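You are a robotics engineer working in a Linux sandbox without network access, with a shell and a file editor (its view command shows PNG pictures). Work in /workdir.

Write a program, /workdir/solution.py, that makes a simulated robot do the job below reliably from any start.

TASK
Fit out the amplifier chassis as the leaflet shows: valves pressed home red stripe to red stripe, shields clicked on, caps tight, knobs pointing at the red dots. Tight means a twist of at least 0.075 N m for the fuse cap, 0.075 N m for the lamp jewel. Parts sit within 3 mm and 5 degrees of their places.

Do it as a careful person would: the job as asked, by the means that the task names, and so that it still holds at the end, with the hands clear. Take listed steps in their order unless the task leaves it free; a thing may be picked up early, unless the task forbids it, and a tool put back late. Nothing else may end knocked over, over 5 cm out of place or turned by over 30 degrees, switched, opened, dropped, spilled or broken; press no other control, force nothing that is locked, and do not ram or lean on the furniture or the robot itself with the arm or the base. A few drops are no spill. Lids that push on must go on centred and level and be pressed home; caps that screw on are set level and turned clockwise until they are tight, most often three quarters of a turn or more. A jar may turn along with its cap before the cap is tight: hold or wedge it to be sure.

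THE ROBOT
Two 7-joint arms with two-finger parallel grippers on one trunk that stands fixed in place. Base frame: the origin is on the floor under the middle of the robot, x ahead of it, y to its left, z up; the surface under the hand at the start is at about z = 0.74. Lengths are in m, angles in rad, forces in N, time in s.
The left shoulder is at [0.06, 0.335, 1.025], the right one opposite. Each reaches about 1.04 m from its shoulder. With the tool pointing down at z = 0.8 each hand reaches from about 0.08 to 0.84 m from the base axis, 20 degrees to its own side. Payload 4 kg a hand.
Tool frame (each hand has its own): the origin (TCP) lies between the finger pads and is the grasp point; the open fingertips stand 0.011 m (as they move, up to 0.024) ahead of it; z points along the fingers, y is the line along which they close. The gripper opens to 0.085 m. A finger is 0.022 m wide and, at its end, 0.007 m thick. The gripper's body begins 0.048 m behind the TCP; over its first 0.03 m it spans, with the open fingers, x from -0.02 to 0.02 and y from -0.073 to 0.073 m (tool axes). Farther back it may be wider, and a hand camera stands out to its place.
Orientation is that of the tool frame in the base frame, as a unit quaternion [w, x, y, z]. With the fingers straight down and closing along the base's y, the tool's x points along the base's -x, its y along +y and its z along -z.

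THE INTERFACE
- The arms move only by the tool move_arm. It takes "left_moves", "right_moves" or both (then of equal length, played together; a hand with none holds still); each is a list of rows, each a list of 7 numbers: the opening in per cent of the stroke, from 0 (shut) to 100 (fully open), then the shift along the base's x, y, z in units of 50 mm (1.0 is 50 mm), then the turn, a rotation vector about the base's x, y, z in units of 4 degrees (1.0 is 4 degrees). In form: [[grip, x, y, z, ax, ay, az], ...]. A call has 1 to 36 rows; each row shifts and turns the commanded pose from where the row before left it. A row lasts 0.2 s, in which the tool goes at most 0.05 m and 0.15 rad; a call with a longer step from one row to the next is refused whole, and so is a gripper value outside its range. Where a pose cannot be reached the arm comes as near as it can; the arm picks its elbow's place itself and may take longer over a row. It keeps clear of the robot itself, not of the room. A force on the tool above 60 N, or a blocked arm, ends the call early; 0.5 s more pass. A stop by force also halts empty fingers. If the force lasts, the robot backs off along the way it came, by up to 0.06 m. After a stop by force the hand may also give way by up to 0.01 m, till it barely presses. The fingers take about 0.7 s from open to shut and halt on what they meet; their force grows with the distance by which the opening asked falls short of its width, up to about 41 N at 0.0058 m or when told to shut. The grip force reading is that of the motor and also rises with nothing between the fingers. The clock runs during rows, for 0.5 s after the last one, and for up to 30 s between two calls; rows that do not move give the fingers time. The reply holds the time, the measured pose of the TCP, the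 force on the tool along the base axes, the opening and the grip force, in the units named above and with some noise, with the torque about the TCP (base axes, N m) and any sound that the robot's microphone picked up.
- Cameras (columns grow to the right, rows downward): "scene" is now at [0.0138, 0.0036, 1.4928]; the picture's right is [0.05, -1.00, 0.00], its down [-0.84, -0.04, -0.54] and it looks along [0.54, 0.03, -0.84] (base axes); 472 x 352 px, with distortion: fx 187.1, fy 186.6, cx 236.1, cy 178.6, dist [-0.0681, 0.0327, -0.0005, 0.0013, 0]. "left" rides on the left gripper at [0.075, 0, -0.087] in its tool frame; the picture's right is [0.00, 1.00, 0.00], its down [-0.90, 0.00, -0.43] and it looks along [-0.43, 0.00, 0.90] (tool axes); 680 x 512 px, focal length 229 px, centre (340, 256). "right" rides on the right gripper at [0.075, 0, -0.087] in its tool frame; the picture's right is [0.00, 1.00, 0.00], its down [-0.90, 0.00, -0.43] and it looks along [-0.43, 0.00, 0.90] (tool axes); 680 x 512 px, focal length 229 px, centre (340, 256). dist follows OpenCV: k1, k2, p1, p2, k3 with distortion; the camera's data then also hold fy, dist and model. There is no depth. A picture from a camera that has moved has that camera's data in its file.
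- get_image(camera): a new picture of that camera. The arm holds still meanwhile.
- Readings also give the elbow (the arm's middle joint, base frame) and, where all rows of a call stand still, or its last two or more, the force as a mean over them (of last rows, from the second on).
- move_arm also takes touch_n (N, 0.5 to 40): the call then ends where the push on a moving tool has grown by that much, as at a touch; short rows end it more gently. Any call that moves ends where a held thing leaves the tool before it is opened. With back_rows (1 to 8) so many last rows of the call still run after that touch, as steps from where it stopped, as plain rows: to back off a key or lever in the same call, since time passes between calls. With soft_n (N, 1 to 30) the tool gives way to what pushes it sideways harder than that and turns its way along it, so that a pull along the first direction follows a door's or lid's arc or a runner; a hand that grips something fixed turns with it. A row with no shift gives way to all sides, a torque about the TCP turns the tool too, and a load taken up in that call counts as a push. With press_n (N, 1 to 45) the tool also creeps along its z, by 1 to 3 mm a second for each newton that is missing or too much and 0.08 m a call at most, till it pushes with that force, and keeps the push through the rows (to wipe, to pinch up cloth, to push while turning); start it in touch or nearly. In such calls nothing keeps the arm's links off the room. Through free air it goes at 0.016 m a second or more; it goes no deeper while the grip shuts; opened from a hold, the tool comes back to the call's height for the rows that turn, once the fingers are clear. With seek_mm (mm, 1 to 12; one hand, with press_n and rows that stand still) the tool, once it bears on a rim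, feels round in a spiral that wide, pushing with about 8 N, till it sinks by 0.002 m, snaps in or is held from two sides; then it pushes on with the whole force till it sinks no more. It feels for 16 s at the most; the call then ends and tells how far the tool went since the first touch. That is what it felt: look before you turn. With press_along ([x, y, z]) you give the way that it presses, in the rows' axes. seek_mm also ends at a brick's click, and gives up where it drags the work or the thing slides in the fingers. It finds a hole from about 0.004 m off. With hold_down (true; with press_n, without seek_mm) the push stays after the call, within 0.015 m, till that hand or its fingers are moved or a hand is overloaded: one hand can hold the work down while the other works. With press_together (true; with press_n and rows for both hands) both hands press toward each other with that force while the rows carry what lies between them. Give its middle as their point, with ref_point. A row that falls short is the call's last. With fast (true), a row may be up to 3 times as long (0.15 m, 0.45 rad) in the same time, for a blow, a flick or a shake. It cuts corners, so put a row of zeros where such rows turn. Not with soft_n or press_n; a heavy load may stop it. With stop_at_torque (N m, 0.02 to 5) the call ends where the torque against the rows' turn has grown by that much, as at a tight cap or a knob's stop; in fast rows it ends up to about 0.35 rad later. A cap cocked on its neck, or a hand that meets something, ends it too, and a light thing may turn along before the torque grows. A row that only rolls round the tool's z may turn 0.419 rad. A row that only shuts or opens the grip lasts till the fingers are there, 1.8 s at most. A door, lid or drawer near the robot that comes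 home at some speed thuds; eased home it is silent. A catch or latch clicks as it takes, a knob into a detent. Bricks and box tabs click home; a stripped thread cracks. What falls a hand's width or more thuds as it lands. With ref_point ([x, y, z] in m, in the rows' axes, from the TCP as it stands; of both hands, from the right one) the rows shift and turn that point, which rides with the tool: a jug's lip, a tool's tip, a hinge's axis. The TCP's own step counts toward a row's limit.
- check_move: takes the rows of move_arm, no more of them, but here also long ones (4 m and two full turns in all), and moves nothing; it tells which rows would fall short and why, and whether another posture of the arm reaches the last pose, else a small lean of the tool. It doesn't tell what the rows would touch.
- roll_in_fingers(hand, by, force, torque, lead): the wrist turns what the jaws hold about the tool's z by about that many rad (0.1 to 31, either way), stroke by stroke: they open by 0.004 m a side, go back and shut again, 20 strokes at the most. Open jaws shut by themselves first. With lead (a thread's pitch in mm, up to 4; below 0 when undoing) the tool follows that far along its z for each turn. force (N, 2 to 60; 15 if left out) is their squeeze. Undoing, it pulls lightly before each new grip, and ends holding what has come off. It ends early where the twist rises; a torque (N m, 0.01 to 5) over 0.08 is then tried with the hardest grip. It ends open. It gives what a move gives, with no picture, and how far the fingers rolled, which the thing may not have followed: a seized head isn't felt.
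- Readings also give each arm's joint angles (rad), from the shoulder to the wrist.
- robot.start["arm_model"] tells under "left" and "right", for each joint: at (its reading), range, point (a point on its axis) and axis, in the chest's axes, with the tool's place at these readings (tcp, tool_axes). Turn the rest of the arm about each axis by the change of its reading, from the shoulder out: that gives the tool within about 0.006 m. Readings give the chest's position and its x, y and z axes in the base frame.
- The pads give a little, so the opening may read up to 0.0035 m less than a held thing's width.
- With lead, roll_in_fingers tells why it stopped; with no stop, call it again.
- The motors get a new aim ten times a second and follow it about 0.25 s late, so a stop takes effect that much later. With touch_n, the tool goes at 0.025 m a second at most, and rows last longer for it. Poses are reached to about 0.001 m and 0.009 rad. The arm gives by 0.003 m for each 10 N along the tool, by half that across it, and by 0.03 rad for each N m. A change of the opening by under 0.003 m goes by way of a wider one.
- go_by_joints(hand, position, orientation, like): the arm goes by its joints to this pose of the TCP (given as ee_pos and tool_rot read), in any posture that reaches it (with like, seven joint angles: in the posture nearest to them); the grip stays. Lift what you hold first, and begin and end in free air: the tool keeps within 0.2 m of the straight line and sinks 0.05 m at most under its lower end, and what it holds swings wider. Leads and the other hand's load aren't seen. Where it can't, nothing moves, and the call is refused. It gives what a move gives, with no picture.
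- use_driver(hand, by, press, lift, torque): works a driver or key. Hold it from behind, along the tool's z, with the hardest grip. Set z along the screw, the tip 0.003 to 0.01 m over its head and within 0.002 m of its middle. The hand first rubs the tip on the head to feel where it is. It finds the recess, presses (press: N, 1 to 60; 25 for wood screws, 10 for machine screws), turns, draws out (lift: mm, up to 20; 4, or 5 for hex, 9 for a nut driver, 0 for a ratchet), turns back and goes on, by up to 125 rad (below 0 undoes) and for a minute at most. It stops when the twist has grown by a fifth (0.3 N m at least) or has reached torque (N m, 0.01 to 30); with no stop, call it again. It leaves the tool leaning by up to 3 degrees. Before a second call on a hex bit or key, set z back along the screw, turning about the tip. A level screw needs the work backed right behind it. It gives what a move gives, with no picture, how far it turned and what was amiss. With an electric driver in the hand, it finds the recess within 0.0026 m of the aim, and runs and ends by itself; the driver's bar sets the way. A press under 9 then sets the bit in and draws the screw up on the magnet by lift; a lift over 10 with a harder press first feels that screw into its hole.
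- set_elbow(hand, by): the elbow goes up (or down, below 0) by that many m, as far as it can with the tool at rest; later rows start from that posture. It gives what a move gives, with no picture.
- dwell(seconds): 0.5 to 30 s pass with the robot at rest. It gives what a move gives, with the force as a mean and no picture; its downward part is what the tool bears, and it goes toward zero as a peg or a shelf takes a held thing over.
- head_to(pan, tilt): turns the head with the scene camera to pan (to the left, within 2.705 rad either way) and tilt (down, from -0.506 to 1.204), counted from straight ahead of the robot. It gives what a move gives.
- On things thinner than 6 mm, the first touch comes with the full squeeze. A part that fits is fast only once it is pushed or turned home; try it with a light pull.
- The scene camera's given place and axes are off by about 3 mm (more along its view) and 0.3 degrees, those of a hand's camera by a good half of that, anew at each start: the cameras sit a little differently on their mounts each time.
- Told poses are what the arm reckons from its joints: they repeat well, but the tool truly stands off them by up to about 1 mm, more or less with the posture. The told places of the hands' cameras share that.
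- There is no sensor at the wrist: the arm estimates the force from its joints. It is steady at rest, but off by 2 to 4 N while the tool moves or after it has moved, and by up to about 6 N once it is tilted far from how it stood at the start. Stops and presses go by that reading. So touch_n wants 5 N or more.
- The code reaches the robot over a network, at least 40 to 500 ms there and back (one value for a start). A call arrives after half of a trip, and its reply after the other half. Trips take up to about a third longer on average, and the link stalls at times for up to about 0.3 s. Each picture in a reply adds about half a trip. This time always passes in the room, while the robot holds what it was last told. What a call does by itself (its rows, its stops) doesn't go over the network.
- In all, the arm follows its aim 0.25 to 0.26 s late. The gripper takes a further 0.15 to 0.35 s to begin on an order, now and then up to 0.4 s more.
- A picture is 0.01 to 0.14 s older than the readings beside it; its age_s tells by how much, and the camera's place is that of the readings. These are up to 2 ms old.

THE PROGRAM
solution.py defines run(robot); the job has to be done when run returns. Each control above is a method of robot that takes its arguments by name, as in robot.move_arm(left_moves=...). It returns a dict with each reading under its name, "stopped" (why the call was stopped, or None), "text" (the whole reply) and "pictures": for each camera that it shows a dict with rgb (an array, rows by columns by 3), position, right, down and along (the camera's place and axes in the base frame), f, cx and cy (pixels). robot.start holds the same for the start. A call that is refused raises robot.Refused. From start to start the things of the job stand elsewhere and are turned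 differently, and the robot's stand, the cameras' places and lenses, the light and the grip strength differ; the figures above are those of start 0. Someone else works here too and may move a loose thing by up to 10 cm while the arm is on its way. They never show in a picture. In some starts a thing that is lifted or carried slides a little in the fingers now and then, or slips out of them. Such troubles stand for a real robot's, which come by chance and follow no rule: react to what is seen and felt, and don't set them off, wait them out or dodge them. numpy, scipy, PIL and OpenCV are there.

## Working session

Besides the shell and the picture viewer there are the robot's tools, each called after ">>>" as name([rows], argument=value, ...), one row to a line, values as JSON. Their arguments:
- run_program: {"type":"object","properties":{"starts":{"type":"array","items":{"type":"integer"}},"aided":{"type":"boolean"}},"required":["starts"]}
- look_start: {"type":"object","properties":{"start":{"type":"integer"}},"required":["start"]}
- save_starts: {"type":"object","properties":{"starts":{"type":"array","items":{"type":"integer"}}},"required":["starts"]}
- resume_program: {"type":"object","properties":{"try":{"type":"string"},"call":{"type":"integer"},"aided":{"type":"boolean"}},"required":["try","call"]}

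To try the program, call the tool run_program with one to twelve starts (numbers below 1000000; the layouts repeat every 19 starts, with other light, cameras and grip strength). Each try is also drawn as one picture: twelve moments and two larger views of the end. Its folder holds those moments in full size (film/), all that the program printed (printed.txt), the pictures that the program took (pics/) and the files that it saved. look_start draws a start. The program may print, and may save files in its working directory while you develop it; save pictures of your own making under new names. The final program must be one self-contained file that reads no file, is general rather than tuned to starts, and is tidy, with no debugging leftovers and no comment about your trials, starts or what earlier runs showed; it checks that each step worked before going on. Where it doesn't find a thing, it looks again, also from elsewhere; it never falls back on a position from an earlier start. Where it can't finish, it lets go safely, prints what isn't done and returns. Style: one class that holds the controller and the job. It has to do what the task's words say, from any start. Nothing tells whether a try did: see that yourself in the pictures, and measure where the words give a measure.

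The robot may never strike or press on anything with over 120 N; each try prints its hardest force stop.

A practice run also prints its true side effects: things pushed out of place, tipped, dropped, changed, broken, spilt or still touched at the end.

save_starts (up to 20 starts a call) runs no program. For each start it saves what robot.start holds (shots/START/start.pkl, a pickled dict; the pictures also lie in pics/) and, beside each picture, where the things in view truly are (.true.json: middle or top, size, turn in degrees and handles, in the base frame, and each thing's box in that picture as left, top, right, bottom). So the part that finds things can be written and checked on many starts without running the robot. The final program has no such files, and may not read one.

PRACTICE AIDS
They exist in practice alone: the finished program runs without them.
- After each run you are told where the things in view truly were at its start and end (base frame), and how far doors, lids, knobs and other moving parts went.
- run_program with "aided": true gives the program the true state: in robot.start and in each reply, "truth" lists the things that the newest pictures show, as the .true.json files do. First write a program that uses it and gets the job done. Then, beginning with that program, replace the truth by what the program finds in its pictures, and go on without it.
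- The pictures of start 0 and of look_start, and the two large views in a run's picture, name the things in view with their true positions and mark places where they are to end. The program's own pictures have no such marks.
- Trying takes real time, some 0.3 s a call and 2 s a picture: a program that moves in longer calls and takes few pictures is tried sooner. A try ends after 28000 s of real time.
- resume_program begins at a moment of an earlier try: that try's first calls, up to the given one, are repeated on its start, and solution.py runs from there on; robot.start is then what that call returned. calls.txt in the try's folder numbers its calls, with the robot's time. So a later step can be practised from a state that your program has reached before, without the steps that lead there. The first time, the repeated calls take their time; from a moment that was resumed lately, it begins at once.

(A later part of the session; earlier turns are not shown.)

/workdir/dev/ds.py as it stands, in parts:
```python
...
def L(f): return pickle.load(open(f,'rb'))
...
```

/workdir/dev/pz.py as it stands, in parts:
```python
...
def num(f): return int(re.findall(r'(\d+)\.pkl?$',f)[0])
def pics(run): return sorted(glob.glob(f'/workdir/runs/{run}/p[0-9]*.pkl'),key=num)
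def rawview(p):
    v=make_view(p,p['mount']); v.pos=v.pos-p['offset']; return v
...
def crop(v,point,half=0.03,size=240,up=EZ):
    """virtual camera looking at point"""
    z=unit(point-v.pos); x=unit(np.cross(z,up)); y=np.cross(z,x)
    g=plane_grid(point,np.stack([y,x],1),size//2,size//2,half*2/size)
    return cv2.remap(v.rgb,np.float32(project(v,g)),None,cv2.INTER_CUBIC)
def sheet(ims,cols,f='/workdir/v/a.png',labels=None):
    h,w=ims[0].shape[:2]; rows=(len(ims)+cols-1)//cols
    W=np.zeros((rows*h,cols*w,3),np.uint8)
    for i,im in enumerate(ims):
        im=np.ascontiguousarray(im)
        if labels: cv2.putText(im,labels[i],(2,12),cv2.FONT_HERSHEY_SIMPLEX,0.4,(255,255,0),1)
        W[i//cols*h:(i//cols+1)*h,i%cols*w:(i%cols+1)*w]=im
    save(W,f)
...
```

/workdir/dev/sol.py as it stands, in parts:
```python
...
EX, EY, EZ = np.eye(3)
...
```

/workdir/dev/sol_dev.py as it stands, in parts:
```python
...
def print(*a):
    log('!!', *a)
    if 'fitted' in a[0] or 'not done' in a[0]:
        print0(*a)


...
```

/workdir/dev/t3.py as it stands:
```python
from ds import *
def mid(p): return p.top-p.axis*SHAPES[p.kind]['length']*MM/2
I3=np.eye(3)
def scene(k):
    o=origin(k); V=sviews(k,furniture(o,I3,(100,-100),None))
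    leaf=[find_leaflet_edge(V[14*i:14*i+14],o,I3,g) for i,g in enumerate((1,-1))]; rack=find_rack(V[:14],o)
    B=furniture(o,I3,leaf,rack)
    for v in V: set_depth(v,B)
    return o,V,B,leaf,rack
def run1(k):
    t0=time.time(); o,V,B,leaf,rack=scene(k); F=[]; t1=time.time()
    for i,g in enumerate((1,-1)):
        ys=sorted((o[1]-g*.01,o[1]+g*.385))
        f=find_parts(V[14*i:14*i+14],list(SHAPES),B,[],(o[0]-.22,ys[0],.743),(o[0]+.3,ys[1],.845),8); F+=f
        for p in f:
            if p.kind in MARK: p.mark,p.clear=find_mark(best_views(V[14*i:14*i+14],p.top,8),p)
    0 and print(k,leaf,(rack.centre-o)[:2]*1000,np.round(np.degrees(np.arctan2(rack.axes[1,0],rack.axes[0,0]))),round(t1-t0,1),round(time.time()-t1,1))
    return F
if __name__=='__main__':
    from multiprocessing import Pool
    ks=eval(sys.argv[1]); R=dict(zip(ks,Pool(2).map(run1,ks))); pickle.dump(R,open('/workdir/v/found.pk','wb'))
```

```bash
cd /workdir/dev; export OMP_NUM_THREADS=1 OPENBLAS_NUM_THREADS=1; timeout 550 python3 t7.py dry "range(19)" 2>&1 | tail -22 | cut -c1-200; cd ..; cp -r src src_039
```

```text
0 cpu 15 sim 644 
1 cpu 19 sim 733 small valve:[stand] | knob: r0 stand 2.8 (2s)[stand]
2 cpu 48 sim 770 bulb: r90 pass 5.3 (0s)[pass [45. 11.] 0 insert 2.8] | power valve: l20 insert 2.7 (1s) | rectifier: l90 pass 9.3 (1s)[pass [-45.  -0.] 0 insert 2.9]
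3 cpu 25 sim 819 bulb: r90 lay 9.5 (1s)[lay] l90 pass 5.2 (0s)[pass [-45.  -0.] 0 insert 2.3] | rectifier: l90 pass 3.8 (1s)[pass [-45.  -0.] 0 insert 0.9]
4 cpu 13 sim 660 
5 cpu 18 sim 761 power valve: l90 pass 4.2 (0s)[pass [-45.   0.] 0 insert 1.8] | rectifier: l90 pass 7.0 (1s)[pass [-45.  -0.] 0 insert 0.8]
6 cpu 14 sim 675 
7 cpu 31 sim 768 bulb: PUSH PUSH l90 pass 5.3 (0s)[pass [-45.  11.] 0 insert 2.4] | rectifier: l90 pass 3.9 (1s)[pass [-45.  11.] 0 insert 0.9]
8 cpu 21 sim 762 jewel: l20 stand 3.4 (1s)[stand] | small valve: r90 pass 4.6 (1s)[pass [45. 11.] 0 insert 1.2] | knob: l20 stand 3.6 (2s)[stand]
9 cpu 13 sim 651 
10 cpu 15 sim 759 small valve: PUSH r90 pass 4.4 (1s)[pass [45.  0.] 0 insert 1.1]
11 cpu 14 sim 703 small valve: r45 stand 3.9 (1s)[stand] | knob: r0 insert 2.3 (0s)
12 cpu 17 sim 701 small valve: l20 insert 2.0 (3s) r20 insert 2.2 (2s) | shield: r20 insert 2.5 (1s) | knob: r20 insert 2.9 (1s)
13 cpu 24 sim 788 bulb: PUSH PUSH l90 pass 5.3 (0s)[pass [-45.  -0.] 0 insert 2.3] | small valve: l115 pass 4.7 (1s)[pass [-70.  -0.] 0 insert 1.3]
14 cpu 16 sim 688 power valve: l0 insert 2.3 (0s) | rectifier: l20 insert 3.4 (1s)
15 cpu 12 sim 672 
16 cpu 14 sim 692 rectifier: l90 pass 4.1 (1s)[pass [-45.  11.] 0 insert 0.8]
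17 cpu 17 sim 684 bulb: r0 insert 5.1 (2s) | small valve: l20 insert 2.7 (2s) | shield: r20 insert 2.5 (1s) | power valve: l20 insert 2.5 (0s) | rectifier: l20 insert 2.4 (0s)
18 cpu 15 sim 635 fuse: r20 insert 3.2 (1s) | shield: r20 insert 2.5 (1s) r20 insert 2.5 (1s) | power valve: l20 insert 2.2 (1s) l20 insert 2.4 (0s) | rectifier: l20 insert 2.8 (0s)
```

>>> run_program(starts=[665,666,667,670,672,677,679,682,683])

```text
start 665: the program ran to its end; ended at 1287 s after 767 calls; force stops 0; side effects: none; picture: runs/039_start665/film.png
truly, at the start (base frame, m): fuse middle [0.36, 0.288, 0.76], turned -96.0 degrees; pilot bulb middle [0.331, 0.006, 0.753], turned -172.0 degrees; fuse cap middle [0.329, -0.244, 0.749], turned -155.0 degrees; lamp jewel middle [0.387, -0.133, 0.751], turned 12.0 degrees; small valve middle [0.471, 0.223, 0.782], turned -131.0 degrees; small valve middle [0.419, 0.281, 0.782], turned -36.0 degrees; small valve middle [0.413, 0.23, 0.782], turned -76.0 degrees; valve shield middle [0.728, -0.268, 0.773], turned -94.0 degrees; valve shield middle [0.617, -0.303, 0.773], turned 28.0 degrees; valve shield middle [0.612, -0.249, 0.773], turned 105.0 degrees; power valve middle [0.65, 0.306, 0.781], turned -165.0 degrees; power valve middle [0.528, 0.217, 0.787], turned -151.0 degrees; rectifier valve middle [0.476, 0.275, 0.794], turned -71.0 degrees; amplifier knob middle [0.489, -0.204, 0.748], turned -55.0 degrees; amplifier knob middle [0.534, -0.195, 0.748], turned -132.0 degrees; amplifier knob middle [0.422, -0.249, 0.748], turned -169.0 degrees
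truly, at the end (base frame, m): fuse cap middle [0.457, -0.122, 0.823], turned 117.0 degrees; lamp jewel middle [0.457, -0.072, 0.818], turned -12.0 degrees; valve shield middle [0.515, 0.125, 0.83], turned 96.0 degrees; valve shield middle [0.515, 0.08, 0.83], turned -81.0 degrees; valve shield middle [0.515, 0.035, 0.83], turned 154.0 degrees; power valve middle [0.515, -0.068, 0.838], turned -91.0 degrees; power valve middle [0.515, -0.018, 0.838], turned -91.0 degrees; rectifier valve middle [0.515, -0.122, 0.845], turned -91.0 degrees; amplifier knob middle [0.457, 0.118, 0.807], turned -90.0 degrees; amplifier knob middle [0.457, -0.02, 0.807], turned -89.0 degrees; amplifier knob middle [0.457, 0.072, 0.807], turned -89.0 degrees; amplifier knob middle [0.457, 0.026, 0.807], turned -89.0 degrees; tuning button middle [0.377, -0.568, 0.744], turned -75.0 degrees; machine head middle [0.423, -0.628, 0.746], turned -82.0 degrees; machine head middle [0.423, -0.699, 0.746], turned -100.0 degrees; tuning button middle [0.376, -0.506, 0.744], turned -90.0 degrees
all parts are fitted

start 666: the program ran to its end; ended at 1616 s after 909 calls; force stops 0; side effects: none; picture: runs/039_start666/film.png
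truly, at the start (base frame, m): fuse middle [0.413, 0.322, 0.76], turned -96.0 degrees; pilot bulb middle [0.356, 0.273, 0.753], turned 149.0 degrees; fuse cap middle [0.437, -0.18, 0.749], turned 176.0 degrees; lamp jewel middle [0.348, -0.042, 0.751], turned -131.0 degrees; small valve middle [0.524, 0.259, 0.782], turned -131.0 degrees; small valve middle [0.449, 0.412, 0.769], turned 25.0 degrees; small valve middle [0.418, 0.206, 0.75], turned 145.0 degrees; valve shield middle [0.612, -0.19, 0.773], turned 95.0 degrees; valve shield middle [0.664, -0.244, 0.773], turned 19.0 degrees; valve shield middle [0.555, -0.158, 0.773], turned -92.0 degrees; power valve middle [0.658, 0.307, 0.781], turned -53.0 degrees; power valve middle [0.582, 0.253, 0.787], turned -151.0 degrees; rectifier valve middle [0.53, 0.311, 0.794], turned -71.0 degrees; amplifier knob middle [0.401, -0.08, 0.748], turned -18.0 degrees; amplifier knob middle [0.552, -0.259, 0.748], turned -167.0 degrees; amplifier knob middle [0.351, -0.089, 0.748], turned -44.0 degrees
truly, at the end (base frame, m): fuse cap middle [0.457, -0.072, 0.823], turned 49.0 degrees; lamp jewel middle [0.457, -0.022, 0.818], turned 70.0 degrees; valve shield middle [0.515, 0.13, 0.83], turned 155.0 degrees; valve shield middle [0.515, 0.085, 0.83], turned 148.0 degrees; valve shield middle [0.515, 0.175, 0.83], turned -122.0 degrees; power valve middle [0.515, 0.032, 0.838], turned -91.0 degrees; power valve middle [0.515, -0.018, 0.838], turned -90.0 degrees; rectifier valve middle [0.515, -0.072, 0.845], turned -91.0 degrees; amplifier knob middle [0.457, 0.076, 0.807], turned -90.0 degrees; amplifier knob middle [0.457, 0.03, 0.807], turned -90.0 degrees; amplifier knob middle [0.457, 0.168, 0.807], turned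 -91.0 degrees; amplifier knob middle [0.457, 0.122, 0.807], turned -90.0 degrees; machine head middle [0.423, -0.649, 0.746], turned -100.0 degrees; machine head middle [0.423, -0.578, 0.746], turned -82.0 degrees; black power lead middle [0.365, 0.533, 0.743]; tuning button middle [0.377, -0.518, 0.744], turned -75.0 degrees
all parts are fitted

start 667: the program ran to its end; ended at 1800 s after 947 calls; force stops 0; side effects: none; picture: runs/039_start667/film.png
truly, at the start (base frame, m): fuse middle [0.325, 0.266, 0.76], turned -90.0 degrees; pilot bulb middle [0.276, 0.204, 0.745], turned -92.0 degrees; fuse cap middle [0.284, -0.095, 0.749], turned -84.0 degrees; lamp jewel middle [0.291, -0.264, 0.751], turned -1.0 degrees; small valve middle [0.448, 0.179, 0.769], turned -2.0 degrees; small valve middle [0.401, 0.365, 0.769], turned -86.0 degrees; small valve middle [0.384, 0.214, 0.782], turned -70.0 degrees; valve shield middle [0.505, -0.184, 0.773], turned -91.0 degrees; valve shield middle [0.516, -0.301, 0.773], turned 90.0 degrees; valve shield middle [0.47, -0.239, 0.773], turned -89.0 degrees; power valve middle [0.64, 0.244, 0.781], turned 95.0 degrees; power valve middle [0.5, 0.214, 0.787], turned -145.0 degrees; rectifier valve middle [0.436, 0.316, 0.757], turned -92.0 degrees; amplifier knob middle [0.405, -0.225, 0.748], turned 114.0 degrees; amplifier knob middle [0.306, -0.212, 0.748], turned -144.0 degrees; amplifier knob middle [0.35, -0.224, 0.748], turned -8.0 degrees
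truly, at the end (base frame, m): fuse cap middle [0.357, -0.122, 0.823], turned -157.0 degrees; lamp jewel middle [0.357, -0.072, 0.818], turned -35.0 degrees; small valve middle [0.415, 0.035, 0.83], turned -89.0 degrees; small valve middle [0.415, 0.079, 0.83], turned -91.0 degrees; valve shield middle [0.415, 0.125, 0.83], turned 20.0 degrees; valve shield middle [0.415, 0.035, 0.83], turned -130.0 degrees; valve shield middle [0.415, 0.08, 0.83], turned 52.0 degrees; power valve middle [0.415, -0.018, 0.839], turned -93.0 degrees; power valve middle [0.414, -0.068, 0.838], turned -90.0 degrees; rectifier valve middle [0.416, -0.122, 0.845], turned -88.0 degrees; amplifier knob middle [0.357, 0.118, 0.807], turned -90.0 degrees; amplifier knob middle [0.357, 0.072, 0.807], turned -90.0 degrees; amplifier knob middle [0.357, 0.026, 0.807], turned -90.0 degrees; amplifier knob middle [0.357, -0.02, 0.807], turned -90.0 degrees; machine head middle [0.323, -0.628, 0.746], turned -82.0 degrees; pedalboard middle [0.491, 0.584, 0.779], turned -90.0 degrees
all parts are fitted

start 670: the program ran to its end; ended at 1504 s after 932 calls; force stops 0; side effects: none; picture: runs/039_start670/film.png
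truly, at the start (base frame, m): fuse middle [0.391, 0.255, 0.76], turned -88.0 degrees; pilot bulb middle [0.32, 0.058, 0.753], turned 34.0 degrees; fuse cap middle [0.35, -0.116, 0.749], turned -40.0 degrees; lamp jewel middle [0.383, 0.109, 0.751], turned -14.0 degrees; small valve middle [0.509, 0.206, 0.782], turned -123.0 degrees; small valve middle [0.487, 0.352, 0.769], turned 36.0 degrees; small valve middle [0.451, 0.205, 0.782], turned -68.0 degrees; valve shield middle [0.694, -0.253, 0.773], turned 67.0 degrees; valve shield middle [0.627, -0.256, 0.773], turned -70.0 degrees; valve shield middle [0.574, -0.207, 0.773], turned -95.0 degrees; power valve middle [0.649, 0.253, 0.755], turned 82.0 degrees; power valve middle [0.567, 0.208, 0.787], turned -143.0 degrees; rectifier valve middle [0.727, 0.342, 0.757], turned -127.0 degrees; amplifier knob middle [0.507, -0.223, 0.748], turned -75.0 degrees; amplifier knob middle [0.403, -0.294, 0.748], turned 105.0 degrees; amplifier knob middle [0.459, -0.2, 0.748], turned 33.0 degrees
truly, at the end (base frame, m): fuse cap middle [0.457, -0.122, 0.823], turned -170.0 degrees; lamp jewel middle [0.457, -0.072, 0.818], turned -59.0 degrees; valve shield middle [0.515, 0.125, 0.83], turned -73.0 degrees; valve shield middle [0.515, 0.08, 0.83], turned 69.0 degrees; valve shield middle [0.515, 0.035, 0.83], turned -56.0 degrees; power valve middle [0.515, -0.018, 0.838], turned -89.0 degrees; power valve middle [0.515, -0.068, 0.838], turned -90.0 degrees; rectifier valve middle [0.515, -0.122, 0.845], turned -87.0 degrees; amplifier knob middle [0.457, -0.02, 0.807], turned -91.0 degrees; amplifier knob middle [0.457, 0.026, 0.807], turned -91.0 degrees; amplifier knob middle [0.457, 0.118, 0.807], turned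 -91.0 degrees; amplifier knob middle [0.457, 0.072, 0.807], turned -90.0 degrees; tuning button middle [0.377, -0.568, 0.744], turned -75.0 degrees; machine head middle [0.423, -0.628, 0.746], turned -82.0 degrees; machine head middle [0.423, -0.699, 0.746], turned -100.0 degrees; tuning button middle [0.376, -0.506, 0.744], turned -90.0 degrees
all parts are fitted

start 672: the program ran to its end; ended at 1150 s after 759 calls; force stops 0; side effects: none; picture: runs/039_start672/film.png
truly, at the start (base frame, m): pilot bulb middle [0.539, 0.338, 0.745], turned 97.0 degrees; fuse cap middle [0.287, -0.153, 0.749], turned 112.0 degrees; lamp jewel middle [0.65, -0.3, 0.751], turned -8.0 degrees; small valve middle [0.455, 0.204, 0.782], turned -127.0 degrees; small valve middle [0.399, 0.258, 0.782], turned -32.0 degrees; small valve middle [0.397, 0.206, 0.782], turned -72.0 degrees; valve shield middle [0.554, -0.205, 0.773], turned -96.0 degrees; valve shield middle [0.525, -0.288, 0.773], turned 108.0 degrees; valve shield middle [0.508, -0.19, 0.773], turned -92.0 degrees; power valve middle [0.665, 0.295, 0.781], turned -53.0 degrees; power valve middle [0.513, 0.202, 0.787], turned -147.0 degrees; rectifier valve middle [0.48, 0.325, 0.757], turned 113.0 degrees; amplifier knob middle [0.325, -0.083, 0.748], turned -67.0 degrees; amplifier knob middle [0.476, -0.254, 0.748], turned -18.0 degrees; amplifier knob middle [0.383, -0.206, 0.748], turned -75.0 degrees; amplifier knob middle [0.461, -0.21, 0.748], turned 102.0 degrees
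truly, at the end (base frame, m): fuse middle [0.34, 0.26, 0.76], turned -92.0 degrees; fuse cap middle [0.287, -0.153, 0.749], turned 112.0 degrees; lamp jewel middle [0.65, -0.3, 0.751], turned -8.0 degrees; small valve middle [0.455, 0.204, 0.782], turned -127.0 degrees; small valve middle [0.399, 0.258, 0.782], turned -32.0 degrees; small valve middle [0.397, 0.206, 0.782], turned -72.0 degrees; valve shield middle [0.554, -0.205, 0.773], turned -96.0 degrees; valve shield middle [0.525, -0.288, 0.773], turned 108.0 degrees; valve shield middle [0.508, -0.19, 0.773], turned -92.0 degrees; power valve middle [0.665, 0.295, 0.781], turned -53.0 degrees; power valve middle [0.513, 0.202, 0.787], turned -147.0 degrees; rectifier valve middle [0.321, 0.001, 0.757], turned 90.0 degrees; amplifier knob middle [0.319, -0.103, 0.748], turned -20.0 degrees; amplifier knob middle [0.476, -0.254, 0.748], turned -18.0 degrees; amplifier knob middle [0.383, -0.206, 0.748], turned -75.0 degrees; amplifier knob middle [0.461, -0.21, 0.748], turned 102.0 degrees
not done: bulb, fuse, jewel, fuse cap, small valve, shield, power valve, rectifier, knob

start 677: the program ran to its end; ended at 1380 s after 831 calls; force stops 0; side effects: none; picture: runs/039_start677/film.png
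truly, at the start (base frame, m): fuse middle [0.375, 0.166, 0.76], turned -90.0 degrees; pilot bulb middle [0.341, -0.052, 0.753], turned -163.0 degrees; fuse cap middle [0.288, -0.18, 0.749], turned 111.0 degrees; lamp jewel middle [0.474, -0.365, 0.751], turned 151.0 degrees; small valve middle [0.499, 0.072, 0.776], turned 99.0 degrees; small valve middle [0.434, 0.166, 0.782], turned -30.0 degrees; small valve middle [0.399, 0.072, 0.776], turned 42.0 degrees; valve shield middle [0.553, -0.321, 0.773], turned -93.0 degrees; valve shield middle [0.682, -0.366, 0.773], turned -88.0 degrees; valve shield middle [0.507, -0.302, 0.773], turned -96.0 degrees; power valve middle [0.654, 0.185, 0.781], turned -106.0 degrees; power valve middle [0.55, 0.114, 0.787], turned -145.0 degrees; rectifier valve middle [0.492, 0.166, 0.794], turned -65.0 degrees; amplifier knob middle [0.328, -0.295, 0.748], turned -60.0 degrees; amplifier knob middle [0.336, -0.366, 0.748], turned 57.0 degrees; amplifier knob middle [0.332, -0.191, 0.748], turned 140.0 degrees
truly, at the end (base frame, m): fuse cap middle [0.407, -0.222, 0.823], turned -132.0 degrees; lamp jewel middle [0.407, -0.172, 0.818], turned -19.0 degrees; valve shield middle [0.465, -0.065, 0.83], turned -113.0 degrees; valve shield middle [0.465, 0.025, 0.83], turned -179.0 degrees; valve shield middle [0.465, -0.02, 0.83], turned 75.0 degrees; power valve middle [0.465, -0.118, 0.838], turned -91.0 degrees; power valve middle [0.465, -0.168, 0.838], turned -92.0 degrees; rectifier valve middle [0.466, -0.222, 0.845], turned -90.0 degrees; amplifier knob middle [0.407, 0.018, 0.807], turned -90.0 degrees; amplifier knob middle [0.407, -0.074, 0.807], turned -90.0 degrees; amplifier knob middle [0.407, -0.028, 0.807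], turned -90.0 degrees; amplifier knob middle [0.407, -0.12, 0.807], turned -90.0 degrees; tuning button middle [0.326, -0.606, 0.744], turned -90.0 degrees; tuning button middle [0.327, -0.668, 0.744], turned -75.0 degrees; tuning button middle [0.327, -0.545, 0.744], turned -102.0 degrees; machine head middle [0.373, -0.728, 0.746], turned -82.0 degrees
all parts are fitted

start 679: the program ran to its end; ended at 1403 s after 869 calls; force stops 0; side effects: none; picture: runs/039_start679/film.png
truly, at the start (base frame, m): fuse middle [0.425, 0.366, 0.76], turned -90.0 degrees; pilot bulb middle [0.38, 0.144, 0.753], turned -18.0 degrees; fuse cap middle [0.375, -0.184, 0.749], turned 169.0 degrees; lamp jewel middle [0.575, -0.165, 0.751], turned 116.0 degrees; small valve middle [0.542, 0.314, 0.782], turned -125.0 degrees; small valve middle [0.487, 0.407, 0.769], turned -13.0 degrees; small valve middle [0.484, 0.314, 0.782], turned -70.0 degrees; valve shield middle [0.706, -0.166, 0.773], turned 174.0 degrees; valve shield middle [0.63, -0.182, 0.773], turned 113.0 degrees; valve shield middle [0.614, -0.09, 0.773], turned -105.0 degrees; power valve middle [0.717, 0.366, 0.781], turned -44.0 degrees; power valve middle [0.644, 0.356, 0.781], turned 100.0 degrees; rectifier valve middle [0.541, 0.429, 0.773], turned -144.0 degrees; amplifier knob middle [0.487, -0.083, 0.748], turned -163.0 degrees; amplifier knob middle [0.517, -0.157, 0.748], turned 156.0 degrees; amplifier knob middle [0.394, -0.048, 0.748], turned -169.0 degrees
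truly, at the end (base frame, m): fuse cap middle [0.457, -0.022, 0.823], turned -53.0 degrees; lamp jewel middle [0.457, 0.028, 0.818], turned 73.0 degrees; valve shield middle [0.515, 0.135, 0.83], turned 84.0 degrees; valve shield middle [0.515, 0.18, 0.83], turned -87.0 degrees; valve shield middle [0.515, 0.225, 0.83], turned -74.0 degrees; power valve middle [0.515, 0.082, 0.838], turned -91.0 degrees; power valve middle [0.515, 0.032, 0.838], turned -91.0 degrees; rectifier valve middle [0.515, -0.022, 0.845], turned -90.0 degrees; amplifier knob middle [0.457, 0.126, 0.807], turned -90.0 degrees; amplifier knob middle [0.457, 0.218, 0.807], turned -89.0 degrees; amplifier knob middle [0.457, 0.08, 0.807], turned -91.0 degrees; amplifier knob middle [0.457, 0.172, 0.807], turned -90.0 degrees; black power lead middle [0.365, 0.583, 0.743]; machine head middle [0.423, -0.599, 0.746], turned -100.0 degrees; blue patch lead middle [0.45, 0.589, 0.743]; machine head middle [0.423, -0.528, 0.746], turned -82.0 degrees
all parts are fitted

start 682: the program ran to its end; ended at 1480 s after 908 calls; force stops 0; side effects: none; picture: runs/039_start682/film.png
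truly, at the start (base frame, m): pilot bulb middle [0.518, 0.178, 0.753], turned 67.0 degrees; fuse cap middle [0.519, -0.182, 0.749], turned 70.0 degrees; lamp jewel middle [0.715, -0.314, 0.751], turned 96.0 degrees; small valve middle [0.642, 0.214, 0.782], turned -125.0 degrees; small valve middle [0.613, 0.328, 0.769], turned -47.0 degrees; small valve middle [0.55, 0.172, 0.776], turned -170.0 degrees; valve shield middle [0.709, -0.253, 0.773], turned -89.0 degrees; valve shield middle [0.771, -0.307, 0.773], turned 159.0 degrees; valve shield middle [0.698, -0.207, 0.773], turned -103.0 degrees; power valve middle [0.794, 0.253, 0.781], turned -67.0 degrees; power valve middle [0.7, 0.214, 0.787], turned -145.0 degrees; rectifier valve middle [0.642, 0.266, 0.794], turned -65.0 degrees; amplifier knob middle [0.629, -0.212, 0.748], turned -58.0 degrees; amplifier knob middle [0.564, -0.248, 0.748], turned 5.0 degrees; amplifier knob middle [0.614, -0.271, 0.748], turned -80.0 degrees; amplifier knob middle [0.51, -0.271, 0.748], turned -10.0 degrees
truly, at the end (base frame, m): fuse cap middle [0.557, -0.122, 0.823], turned -38.0 degrees; lamp jewel middle [0.557, -0.072, 0.818], turned 49.0 degrees; small valve middle [0.615, 0.035, 0.83], turned -91.0 degrees; valve shield middle [0.615, 0.08, 0.83], turned -90.0 degrees; valve shield middle [0.615, 0.125, 0.83], turned 18.0 degrees; valve shield middle [0.615, 0.035, 0.83], turned -54.0 degrees; power valve middle [0.615, -0.068, 0.838], turned -90.0 degrees; power valve middle [0.615, -0.018, 0.838], turned -91.0 degrees; rectifier valve middle [0.614, -0.122, 0.845], turned -90.0 degrees; amplifier knob middle [0.557, 0.026, 0.807], turned -91.0 degrees; amplifier knob middle [0.557, 0.072, 0.807],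 turned -91.0 degrees; amplifier knob middle [0.557, 0.118, 0.807], turned -90.0 degrees; amplifier knob middle [0.557, -0.02, 0.807], turned -90.0 degrees; tuning button middle [0.477, -0.568, 0.744], turned -75.0 degrees; tuning button middle [0.476, -0.506, 0.744], turned -90.0 degrees; machine head middle [0.523, -0.628, 0.746], turned -82.0 degrees
all parts are fitted

start 683: the program ran to its end; ended at 1291 s after 812 calls; force stops 0; side effects: none; picture: runs/039_start683/film.png
truly, at the start (base frame, m): fuse middle [0.57, 0.218, 0.76], turned -88.0 degrees; pilot bulb middle [0.55, -0.134, 0.753], turned 70.0 degrees; fuse cap middle [0.51, -0.226, 0.749], turned -95.0 degrees; lamp jewel middle [0.545, -0.167, 0.751], turned -179.0 degrees; small valve middle [0.689, 0.171, 0.782], turned -123.0 degrees; small valve middle [0.629, 0.22, 0.782], turned -28.0 degrees; small valve middle [0.631, 0.168, 0.782], turned -68.0 degrees; valve shield middle [0.834, -0.326, 0.773], turned -177.0 degrees; valve shield middle [0.782, -0.325, 0.773], turned 80.0 degrees; valve shield middle [0.738, -0.272, 0.773], turned 100.0 degrees; power valve middle [0.814, 0.277, 0.781], turned 23.0 degrees; power valve middle [0.747, 0.173, 0.787], turned -143.0 degrees; rectifier valve middle [0.686, 0.223, 0.794], turned -63.0 degrees; amplifier knob middle [0.649, -0.292, 0.748], turned -28.0 degrees; amplifier knob middle [0.729, -0.336, 0.748], turned 89.0 degrees; amplifier knob middle [0.613, -0.244, 0.748], turned -31.0 degrees
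truly, at the end (base frame, m): fuse cap middle [0.607, -0.172, 0.823], turned -27.0 degrees; lamp jewel middle [0.607, -0.122, 0.818], turned -162.0 degrees; small valve middle [0.665, -0.015, 0.83], turned -90.0 degrees; valve shield middle [0.665, 0.075, 0.83], turned -118.0 degrees; valve shield middle [0.665, 0.03, 0.83], turned 161.0 degrees; valve shield middle [0.665, -0.015, 0.83], turned -171.0 degrees; power valve middle [0.665, -0.069, 0.838], turned -92.0 degrees; power valve middle [0.665, -0.118, 0.838], turned -90.0 degrees; rectifier valve middle [0.665, -0.172, 0.845], turned -88.0 degrees; amplifier knob middle [0.607, 0.022, 0.807], turned -90.0 degrees; amplifier knob middle [0.607, -0.07, 0.807], turned -90.0 degrees; amplifier knob middle [0.607, 0.068, 0.807], turned -89.0 degrees; amplifier knob middle [0.607, -0.024, 0.807], turned -90.0 degrees; tuning button middle [0.527, -0.618, 0.744], turned -75.0 degrees; tuning button middle [0.526, -0.556, 0.744], turned -90.0 degrees; tuning button middle [0.527, -0.495, 0.744], turned -102.0 degrees
all parts are fitted
```

```bash
cd /workdir; cat runs/039_start672/printed.txt | head -60; grep -vE '^.{0,12} +> ' runs/039_start672/log.txt | cut -c1-190 | head -120
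```

```text
not done: bulb, fuse, jewel, fuse cap, small valve, shield, power valve, rectifier, knob
8#4   unwind left [1.491, -0.857, 1.576, 1.712, 0.86, 1.477, 1.717]
14#5   unwound left [-0.946, 0.358, -0.216, 1.686, 0.086, 1.105, 2.449]
45#24 calibrated left 6 [-1.1 -0.4 -0.4 -0.9  2.9 -1. ] [466.3  -0.5 797. ] 0.03
89#66 survey left 14 [np.int64(204), -320] [-38 232 -46]
89#66    rectifier[ 14 325 -38]90/1.06 small valve[ -9 204 -14]0/0.97 power valve[201 295 -15]0/0.94 power valve[ 48 202  -9]0/0.94 small valve[-68 206 -14]0/0.92 fuse[-125  260  -36]0/0.92 
122#86 calibrated right 6 [-0.4  1.5  0.1  0.1 -2.  -0.8] [465.7  -0.6 795.9] -0.03
162#128 survey right 14 [np.int64(204), np.int64(-216)] [-38 232 -46]
162#128    thumb nut[  39 -350  -51]0/1.21 thumb nut[ -17 -350  -51]0/1.19 thumb nut[  95 -350  -51]0/1.17 thumb nut[ -73 -350  -51]0/1.10 jewel[ 185 -300  -45]0/1.05 fuse cap[-178 -153  -47
194#142 seen left bulb@[ 74 338 -52] tilt 90 tr 0.83 sg inf was 0.74
218#154 seen left rectifier@[ 14 325 -38] tilt 90 tr 1.04 mark None sg inf was 0.99
218#154 grasp left slant 90 lay 7.66 [  -0.     0.  -157.1]
225#158   glimpse 0.86 rectifier@[ 14 325 -38] tilt 90 tr 1.04 mark None
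232#162   shut 35.30 27.40 off [ 0.1 -0.2  0.4] F [0.4, -1.1, 0.4]
241#166   down rectifier@[-145    1  -38] tilt 90 tr 1.00 mark None above 1.50
262#181 seen left bulb@[ 74 338 -52] tilt 90 tr 0.90 sg inf was 0.75
262#181 grasp left slant 90 pass 6.88 [   9.7    2.3 -166.9]
269#185   glimpse 0.69 bulb@[ 74 338 -52] tilt 90 tr 0.89
275#189   shut 8.40 27.70 off [-0.1 -0.7  0.2] F [-0.7, -1.0, -1.0]
277#190 on left pass 3.60 
287#194   SLIP at [-129    2   74]
287#194 !! bulb: the bulb slipped out
311#214 search [-129    2   74]
337#229 !! bulb: the bulb is not there
391#274 survey left 14 [np.int64(204), np.int64(-216)] [-38 230 -46]
391#274    small valve[ -9 204 -14]0/1.00 rectifier[-144    1  -38]90/0.99 fuse[-125  260  -36]0/0.98 small valve[-68 206 -14]0/0.97 power valve[ 48 202  -9]0/0.96 power valve[201 295 -15]0/
409#276   unwind left [-0.225, 0.417, 0.803, 1.705, -0.325, 1.161, 2.866]
412#277   unwound left [-0.951, 0.36, -0.222, 1.681, 0.087, 1.112, 2.445]
463#320 survey right 14 [np.int64(204), np.int64(-216)] [-38 230 -46]
463#320    thumb nut[  39 -350  -51]0/1.18 thumb nut[ -17 -350  -51]0/1.17 thumb nut[  95 -350  -51]0/1.15 thumb nut[ -73 -350  -51]0/1.13 rectifier[-144    1  -38]90/1.05 knob[  10 -254  -4
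503#333 unclear right bulb@[-147 -394  -52] tilt 90 tr 0.54
503#333 !! bulb: the bulb is not plain to see
562#389 survey left 18 [np.int64(204), np.int64(-216)] [-38 230 -46]
562#389    rectifier[-144    1  -38]90/1.01 small valve[-10 204 -14]0/0.98 small valve[-67 206 -14]0/0.98 power valve[200 295 -15]0/0.97 power valve[ 48 202  -9]0/0.96 small valve[-66 258 -1
637#445 survey right 18 [np.int64(204), np.int64(-218)] [-38 230 -46]
637#445    thumb nut[ -17 -350  -51]0/1.14 thumb nut[  39 -350  -51]0/1.13 thumb nut[  95 -350  -51]0/1.12 thumb nut[ -73 -350  -51]0/1.11 rectifier[-143    1  -38]90/1.07 jewel[ 185 -300  -
685#458 unclear right bulb@[-147 -394  -52] tilt 90 tr 0.50
685#458 !! bulb: the bulb is not plain to see
705#470 !! bulb: the bulb is not there
721#482 unclear right bulb@[-148 -506  -52] tilt 90 tr 0.53
721#482 !! bulb: the bulb is not plain to see
735#494 !! bulb: the bulb is not there
793#550 survey left 18 [np.int64(204), np.int64(-218)] [-38 230 -46]
793#550    small valve[ -9 204 -14]0/1.05 rectifier[-144    1  -38]90/1.05 small valve[-68 206 -14]0/0.99 power valve[ 48 203  -9]0/0.97 power valve[200 295 -15]0/0.96 small valve[-66 258 -1
823#552   unwind left [1.684, -0.463, 2.241, 1.714, 0.391, 1.152, 2.194]
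830#553   unwound left [-0.93, 0.36, -0.199, 1.681, 0.08, 1.11, 2.456]
885#607 survey right 18 [np.int64(204), np.int64(-216)] [-38 230 -46]
885#607    thumb nut[  39 -350  -51]0/1.18 thumb nut[  95 -350  -51]0/1.15 thumb nut[ -17 -350  -51]0/1.14 thumb nut[ -73 -350  -51]0/1.11 shield[  43 -189  -23]0/1.05 knob[ -83 -206  -48]0/
933#619 unclear right bulb@[-145 -444  -52] tilt 90 tr 0.52
933#619 !! bulb: the bulb is not plain to see
949#631 !! bulb: the bulb is not there
974#646 !! bulb: the bulb is not there
1036#701 survey left 18 [np.int64(204), np.int64(-216)] [-38 232 -46]
1036#701    small valve[ -9 204 -14]0/1.01 rectifier[-144    1  -38]90/1.00 power valve[201 296 -15]0/1.00 fuse[-125  260  -36]0/0.99 small valve[-66 258 -14]0/0.97 small valve[-68 206 -14]0
1117#757 survey right 18 [np.int64(204), np.int64(-216)] [-38 232 -46]
1117#757    thumb nut[  39 -350  -51]0/1.17 thumb nut[ -17 -350  -51]0/1.12 thumb nut[  95 -350  -51]0/1.11 thumb nut[ -73 -350  -51]0/1.11 rectifier[-143    1  -38]90/1.06 jewel[ 185 -300  
1150#759 !! not done: bulb, fuse, jewel, fuse cap, small valve, shield, power valve, rectifier, knob
1150#759 END cpu 298.57 real 1095.17 MB 322
```

View /workdir/runs/039_start672/film.png

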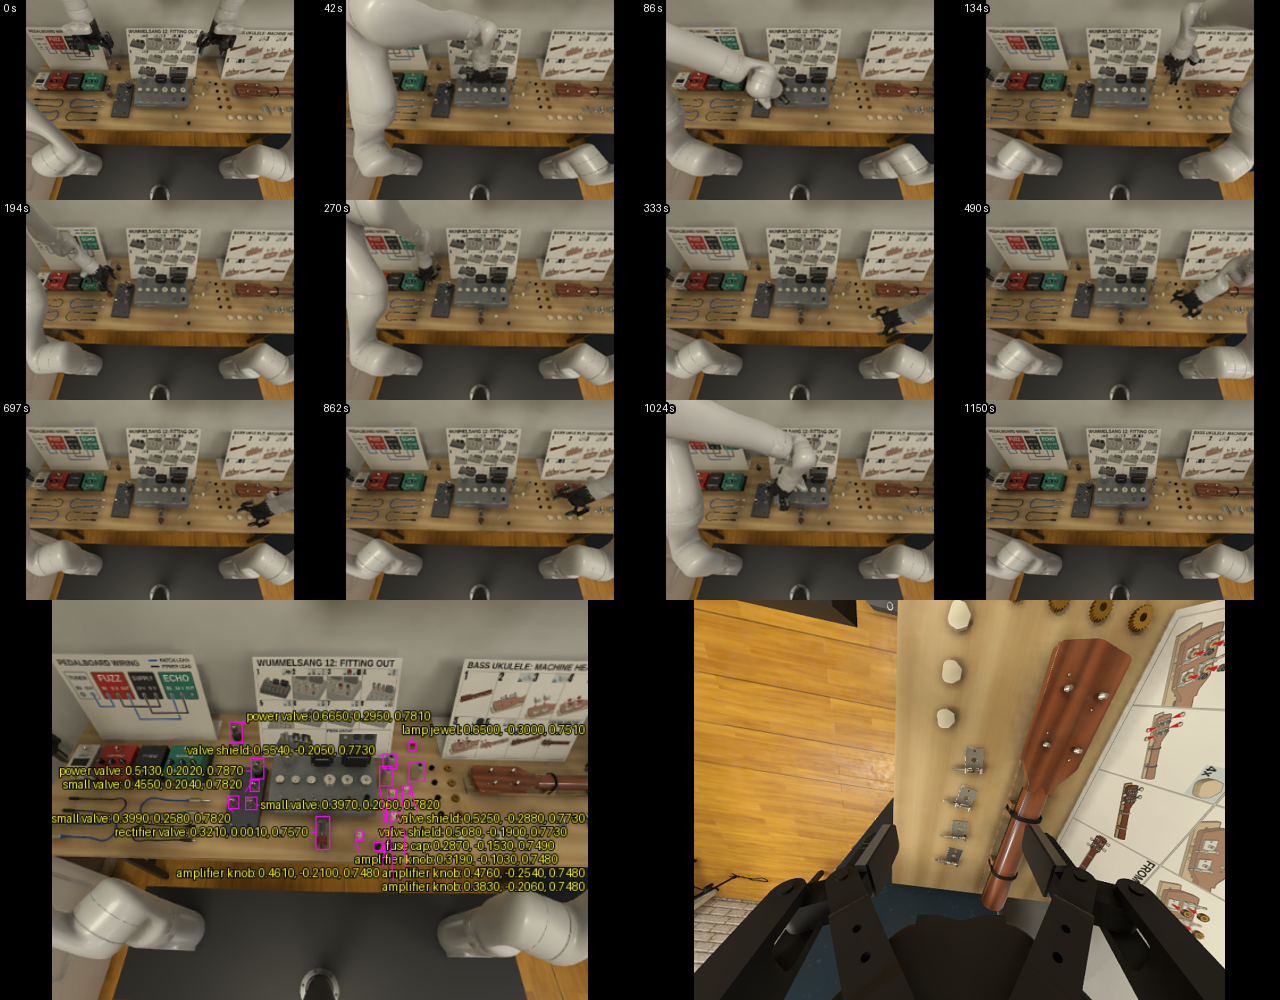

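```bash
cd /workdir; grep -E '^[0-9]+#(18[5-9]|19[0-9]) ' runs/039_start672/log.txt | cut -c1-260; sed -n 186,200p runs/039_start672/calls.txt | cut -c1-220; ls runs/039_start672 | head -30; ls runs/039_start672/pics | sed -n 50,90p; cat dev/pz.py | head -60
```

```text
269#185   glimpse 0.69 bulb@[ 74 338 -52] tilt 90 tr 0.89
275#189   shut 8.40 27.70 off [-0.1 -0.7  0.2] F [-0.7, -1.0, -1.0]
277#190 on left pass 3.60 
277#192   > move_arm {} stopped in row 30 (left hand): the held thing left the tool; the commanded pose is now the measured one []
285#193   > move_arm {}  ['heard: thud']
287#194   SLIP at [-129    2   74]
287#194 !! bulb: the bulb slipped out
186 270.4 s move_arm
187 271.4 s move_arm
188 273.7 s move_arm
189 275.1 s move_arm
190 277.2 s move_arm
191 278.1 s check_move
192 284.6 s move_arm
193 285.5 s move_arm
194 286.9 s move_arm
195 287.1 s check_move
196 290.6 s move_arm
197 292.4 s move_arm
198 292.4 s get_image
199 292.6 s check_move
200 294.7 s move_arm
calls.txt
film
film.png
grasp_154.pk
grasp_181.pk
log.txt
nogrip_142.pk
on_190.pk
p101.pkl
p104.pkl
p107.pkl
p11.pkl
p110.pkl
p113.pkl
p116.pkl
p119.pkl
p122.pkl
p125.pkl
p128.pkl
p133.pkl
p136.pkl
p139.pkl
p14.pkl
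p142.pkl
p145.pkl
p148.pkl
p151.pkl
p154.pkl
p158.pkl
p172.pkl
088_right.png
091_right.json
091_right.png
095_right.json
095_right.png
099_right.json
099_right.png
102_right.json
102_right.png
106_right.json
106_right.png
109_right.json
109_right.png
113_right.json
113_right.png
116_right.json
116_right.png
119_right.json
119_right.png
122_right.json
122_right.png
125_right.json
125_right.png
129_right.json
129_right.png
132_right.json
132_right.png
135_right.json
135_right.png
139_right.json
139_right.png
142_right.json
142_right.png
145_right.json
145_right.png
149_right.json
149_right.png
156_left.json
156_left.png
159_left.json
159_left.png
"""helpers on job pictures"""
from ds import *
import re
def num(f): return int(re.findall(r'(\d+)\.pkl?$',f)[0])
def pics(run): return sorted(glob.glob(f'/workdir/runs/{run}/p[0-9]*.pkl'),key=num)
def rawview(p):
    v=make_view(p,p['mount']); v.pos=v.pos-p['offset']; return v
def dview(p,boxes):
    v=rawview(p); return develop(v,boxes+p['other'],hand_mask(v,*p['pose'],p['width']),p['bench'])
def crop(v,point,half=0.03,size=240,up=EZ):
    """virtual camera looking at point"""
    z=unit(point-v.pos); x=unit(np.cross(z,up)); y=np.cross(z,x)
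    g=plane_grid(point,np.stack([y,x],1),size//2,size//2,half*2/size)
    return cv2.remap(v.rgb,np.float32(project(v,g)),None,cv2.INTER_CUBIC)
def sheet(ims,cols,f='/workdir/v/a.png',labels=None):
    h,w=ims[0].shape[:2]; rows=(len(ims)+cols-1)//cols
    W=np.zeros((rows*h,cols*w,3),np.uint8)
    for i,im in enumerate(ims):
        im=np.ascontiguousarray(im)
        if labels: cv2.putText(im,labels[i],(2,12),cv2.FONT_HERSHEY_SIMPLEX,0.4,(255,255,0),1)
        W[i//cols*h:(i//cols+1)*h,i%cols*w:(i%cols+1)*w]=im
    save(W,f)
TN={'fuse':'fuse','pilot bulb':'bulb','fuse cap':'fuse cap','lamp jewel':'jewel','small valve':'small valve','valve shield':'shield','power valve':'power valve','rectifier valve':'rectifier','amplifier knob':'knob'}
def shots(run,a,b,name,pick=lambda t:True,half=0.045,size=220,up=EX):
    ims,lab=[],[]
    for f in pics(run):
        if a<=num(f)<=b:
            p=L(f); T=[t for t in p['truth'] or [] if TN.get(t['name'])==name and pick(t)]
            if T:
                v=rawview(p); t=min(T,key=lambda t:np.linalg.norm(t['centre']-v.pos)); ims.append(crop(v,np.array(t['centre']),half,size,up)); lab.append(f"{run[4:]} {num(f)} t{t['tilt']} d{np.linalg.norm(t['centre']-v.pos):.2f}")
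    return ims,lab
```

```bash
cd /workdir/dev; cat > q82.py <<'EOF'
from pz import *
run='039_start672'
F=[f for f in pics(run) if 194<num(f)<=216]
print([num(f) for f in F])
ims=[];lab=[]
for f in F[:6]:
    p=L(f); v=rawview(p); ims.append(crop(v,np.array([0.33,0.0,0.745]),0.1,420,EX)); lab.append(str(num(f)))
sheet(ims,3,labels=lab)
d=L(f'/workdir/runs/{run}/on_190.pk'); print({k:v for k,v in d.items() if k in('held',)})
EOF
python3 q82.py; sed -n 243,330p ../src/e_job.py; sed -n 377,429p ../src/e_job.py
```

```text
[198, 201, 204, 207, 210, 214]
{'held': {'left': namespace(kind='bulb', slant=90, span=0.0096, top=array([ 0.03, -0.  ,  0.02]), axis=array([ 1., -0.,  0.]), cost=np.float64(1.511111111111111), free=np.float64(16.0), mark=None, width=0.0084, failed=['pass'], gauged=False), 'right': None}}
    def look_at(self, hand, part, count, leans=LEANS):
        self.make_room(hand)
        targets = part.top - np.outer([0.1, 0.3, 0.7], part.axis) * length_of(part.kind)
        anchor = targets[1] + self.chance.uniform(-0.008, 0.008, 3)
        valve = part if part.kind in VALVES and part.mark is not None else None
        stances = plan_views(hand, targets, [anchor], leans, (0.13, 0.16, 0.2), 0, self.aim[hand],
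                             self.things(hand) + [layer(10)], count + 3, valve)
        views = self.tour(hand, stances, self.snap, count)
        if len(views) < 2:
            raise Mishap(f'no view of the {part.kind}')
        return views

    def look_over(self, hand, low, high, count):
        """Pictures of a rectangle of the bench, taken from above all that may stand on it."""
        def grid(step):
            xs, ys = (np.arange(a + self.chance.uniform(0, step / 2), b, step) for a, b in zip(low, high))
            return np.array([(x, y, BENCH_Z + 0.015) for x in xs for y in ys])

        self.make_room(hand)
        targets = grid(0.04)
        for b in self.boxes:
            if b.name in ('chassis', 'rack'):
                targets[box_gap(b, targets) < 0, 2] += 2 * b.half[2]
        targets = targets[np.all([box_gap(b, targets) > 0.002 for b in self.boxes], 0)]
        stances = plan_views(hand, targets, grid(0.08), LEANS, (0.22, 0.26), BENCH_Z + 0.145, self.aim[hand],
                             self.things(hand), count)
        return self.tour(hand, short_tour(hand, self.aim[hand], stances), self.snap)

    def on_chassis(self, points):
        """Points in the chassis' own frame."""
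        return (points - self.origin) @ self.axes

    def is_astray(self, part):
        """Whether a loose part lies on the chassis."""
        return all(abs(self.on_chassis(middle_of(part))[:2]) < (0.087, 0.155))

    def remember(self, views, low, high, count):
        """Bring what is known of a rectangle of the bench up to date."""
        self.clutter[bench_seen(views, self.floor)] = 0
        self.notice_fallen_in(views)
        kinds = [kind for kind in SHAPES if kind == 'thumb nut' or self.open_sites(kind)]
        ceiling = BENCH_Z + 0.105 + 0.045 * bool(self.surveys)
        found = find_parts(views, kinds, self.boxes, self.barred(), [*low, BENCH_Z + 0.003], [*high, ceiling], count)
        unseen = []
        for part in self.loose:
            middle = middle_of(part)
            near = best_views(views, middle, 7) if ((low < middle[:2]) & (middle[:2] < high)).all() else []
            if len(near) < 2:
                unseen.append(part)
                continue
            again = settle(near, part, self.boxes)
            if trust(again) < 0.5:
                if trust(part) > 0.8 and self.open_sites(part.kind):
                    self.missing.append(middle)
                continue
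            if np.linalg.norm(middle_of(again) - middle) < 0.003 and angle(again.axis, part.axis) < 10:
                again.score = max(again.score, (again.score + part.score) / 2)
            if trust(again) > 0.75:
                found.append(again)
            else:
                unseen.append(part)
        found = strongest([p for p in found if trust(p) > 0.55 and self.may_be_loose(p)])
        for part in found:
            part.mark, _ = find_mark(best_views(views, part.top, 8), part)
        self.loose = strongest(found + [p for p in unseen if not any(trust(q) > 0.75 and overlap(p, q) for q in found)])

    def notice_fallen_in(self, views):
        """Note a part of the present step that stands in its place without having been fitted."""
        for site in self.open_sites(next((site.kind for site in self.sites if not site.done), None)):
            near = best_views(views, site.top, 7)
            if not site.part and len(near) > 2:
                part = max((polish(near, site.kind, middle_of(site) + dz * EZ, EZ, None, 'shift', (0.8, 0.4))
                            for dz in (0, 0.002, 0.007, 0.014)), key=trust)
                if trust(part) > 0.58:
                    #D log('  fallen in', vs(part))
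                    site.part, site.fast = part, False

    def barred(self):
        """Where no loose part is to be sought: in a fitted one, or in the pictures of parts on the leaflet."""
        rear = [box('rear', (x, right, -100), (400, left, 400), self.origin, self.axes)
                for x, left, right in ((60, 150, -150), (135, *self.leaflet))]
        return rear + [site.part for site in self.sites if site.part]

    def may_be_loose(self, part):
        return not any(overlap(part, thing) if hasattr(thing, 'kind') else box_gap(thing, middle_of(part)) < 0
                       for thing in self.barred())

    def furnish(self):
    def survey(self, hand):
        """Look over this hand's half of the bench for the leaflet's edge, the rack and the parts."""
        self.make_room(hand)
        side = SIDE[hand]
        stances = [np.array([*(self.origin + self.axes @ [x, side * y, 0.125]), 0, lean, side * yaw])
                   for x, y, lean, yaw in ((0, 0.31, -20, 50), (0.02, 0.39, 0, 90), (0.02, 0.245, 0, 270))]
        views = self.tour(hand, stances, self.snap)
        for view in views:
            set_depth(view, furniture(self.origin, self.axes, (100, -100), None))
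        self.leaflet[side < 0] = find_leaflet_edge(views, self.origin, self.axes, side)
        self.furnish()
        reach, count = (0.4, 11) if self.surveys < 2 else (0.48, 15)
        low = self.origin[:2] + [-0.22, min(-side * 0.01, side * reach)]
        high = low + [0.51, reach + 0.01]
        views += self.look_over(hand, low, high, count)
        self.rack = find_rack(views, self.origin) or self.rack
        self.furnish()
        for view in views:
            set_depth(view, self.boxes)
        #D log('survey', hand, len(views), self.leaflet, self.rack and rel(self.rack.centre))
        self.remember(views, low, high, 8 + 4 * self.surveys)
        #D log('  ', *[f'{p.kind}{rel(middle_of(p))}{angle(p.axis, EZ):.0f}/{trust(p):.2f}' for p in self.loose if side * rel(p.top)[1] > -10]); keep('survey', **state())

    def search(self, place):
        """Look round the place where a part was last known to be."""
        low, high = np.maximum(place[:2] - 0.14, self.origin[:2] - [0.22, 1]), place[:2] + 0.14
        self.remember(self.look_over(nearer_hand(place), low, high, 6), low, high, 4)
        #D log('search', rel(place), *[vs(p) for p in self.loose if np.linalg.norm(p.top - place) < 0.25 and trust(p) > 0.65 and p.kind == next(s.kind for s in self.sites if not s.done)]); keep('search', **state())

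    def doubts_about(self, part):
        return count_at(self.doubts, part)

    def inspect(self, hand, part):
        """The part as seen from near by, and those views."""
        views, middle = self.look_at(hand, part, 4), middle_of(part)
        self.remember(views, middle[:2] - 0.06, middle[:2] + 0.06, 2)
        same = [p for p in self.loose if p.kind == part.kind and overlap(p, part)]
        if not same:
            raise Mishap(f'the {part.kind} is not there')
        fresh = settle(views, same[0], self.boxes)
        if is_long(part.kind) and 0.01 < abs(fresh.axis[2]) < 0.9999:
            fresh = max(fresh, refit(views, fresh, self.boxes, across(fresh.axis), 12), key=lambda fit: appeal(views, fit))
        enough = (0.78 if length_of(part.kind) < 0.04 else 0.68) - 0.04 * min(self.surveys, 2.5)
        if trust(fresh) < enough - 0.1 or (trust(fresh) + trust(part)) / 2 < enough:
            self.doubts.append(middle_of(same[0]))
            #D log('unclear', hand, vs(fresh))
            raise Mishap(f'the {part.kind} is not plain to see')
        vars(same[0]).update(vars(fresh), mark=find_mark(views, fresh)[0])
        #D log('seen', hand, vs(same[0]), 'sg', find_mark(views, fresh)[1], 'was', trust(part))
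        return same[0], views

    # ------------------------------------------------------------ choosing
```

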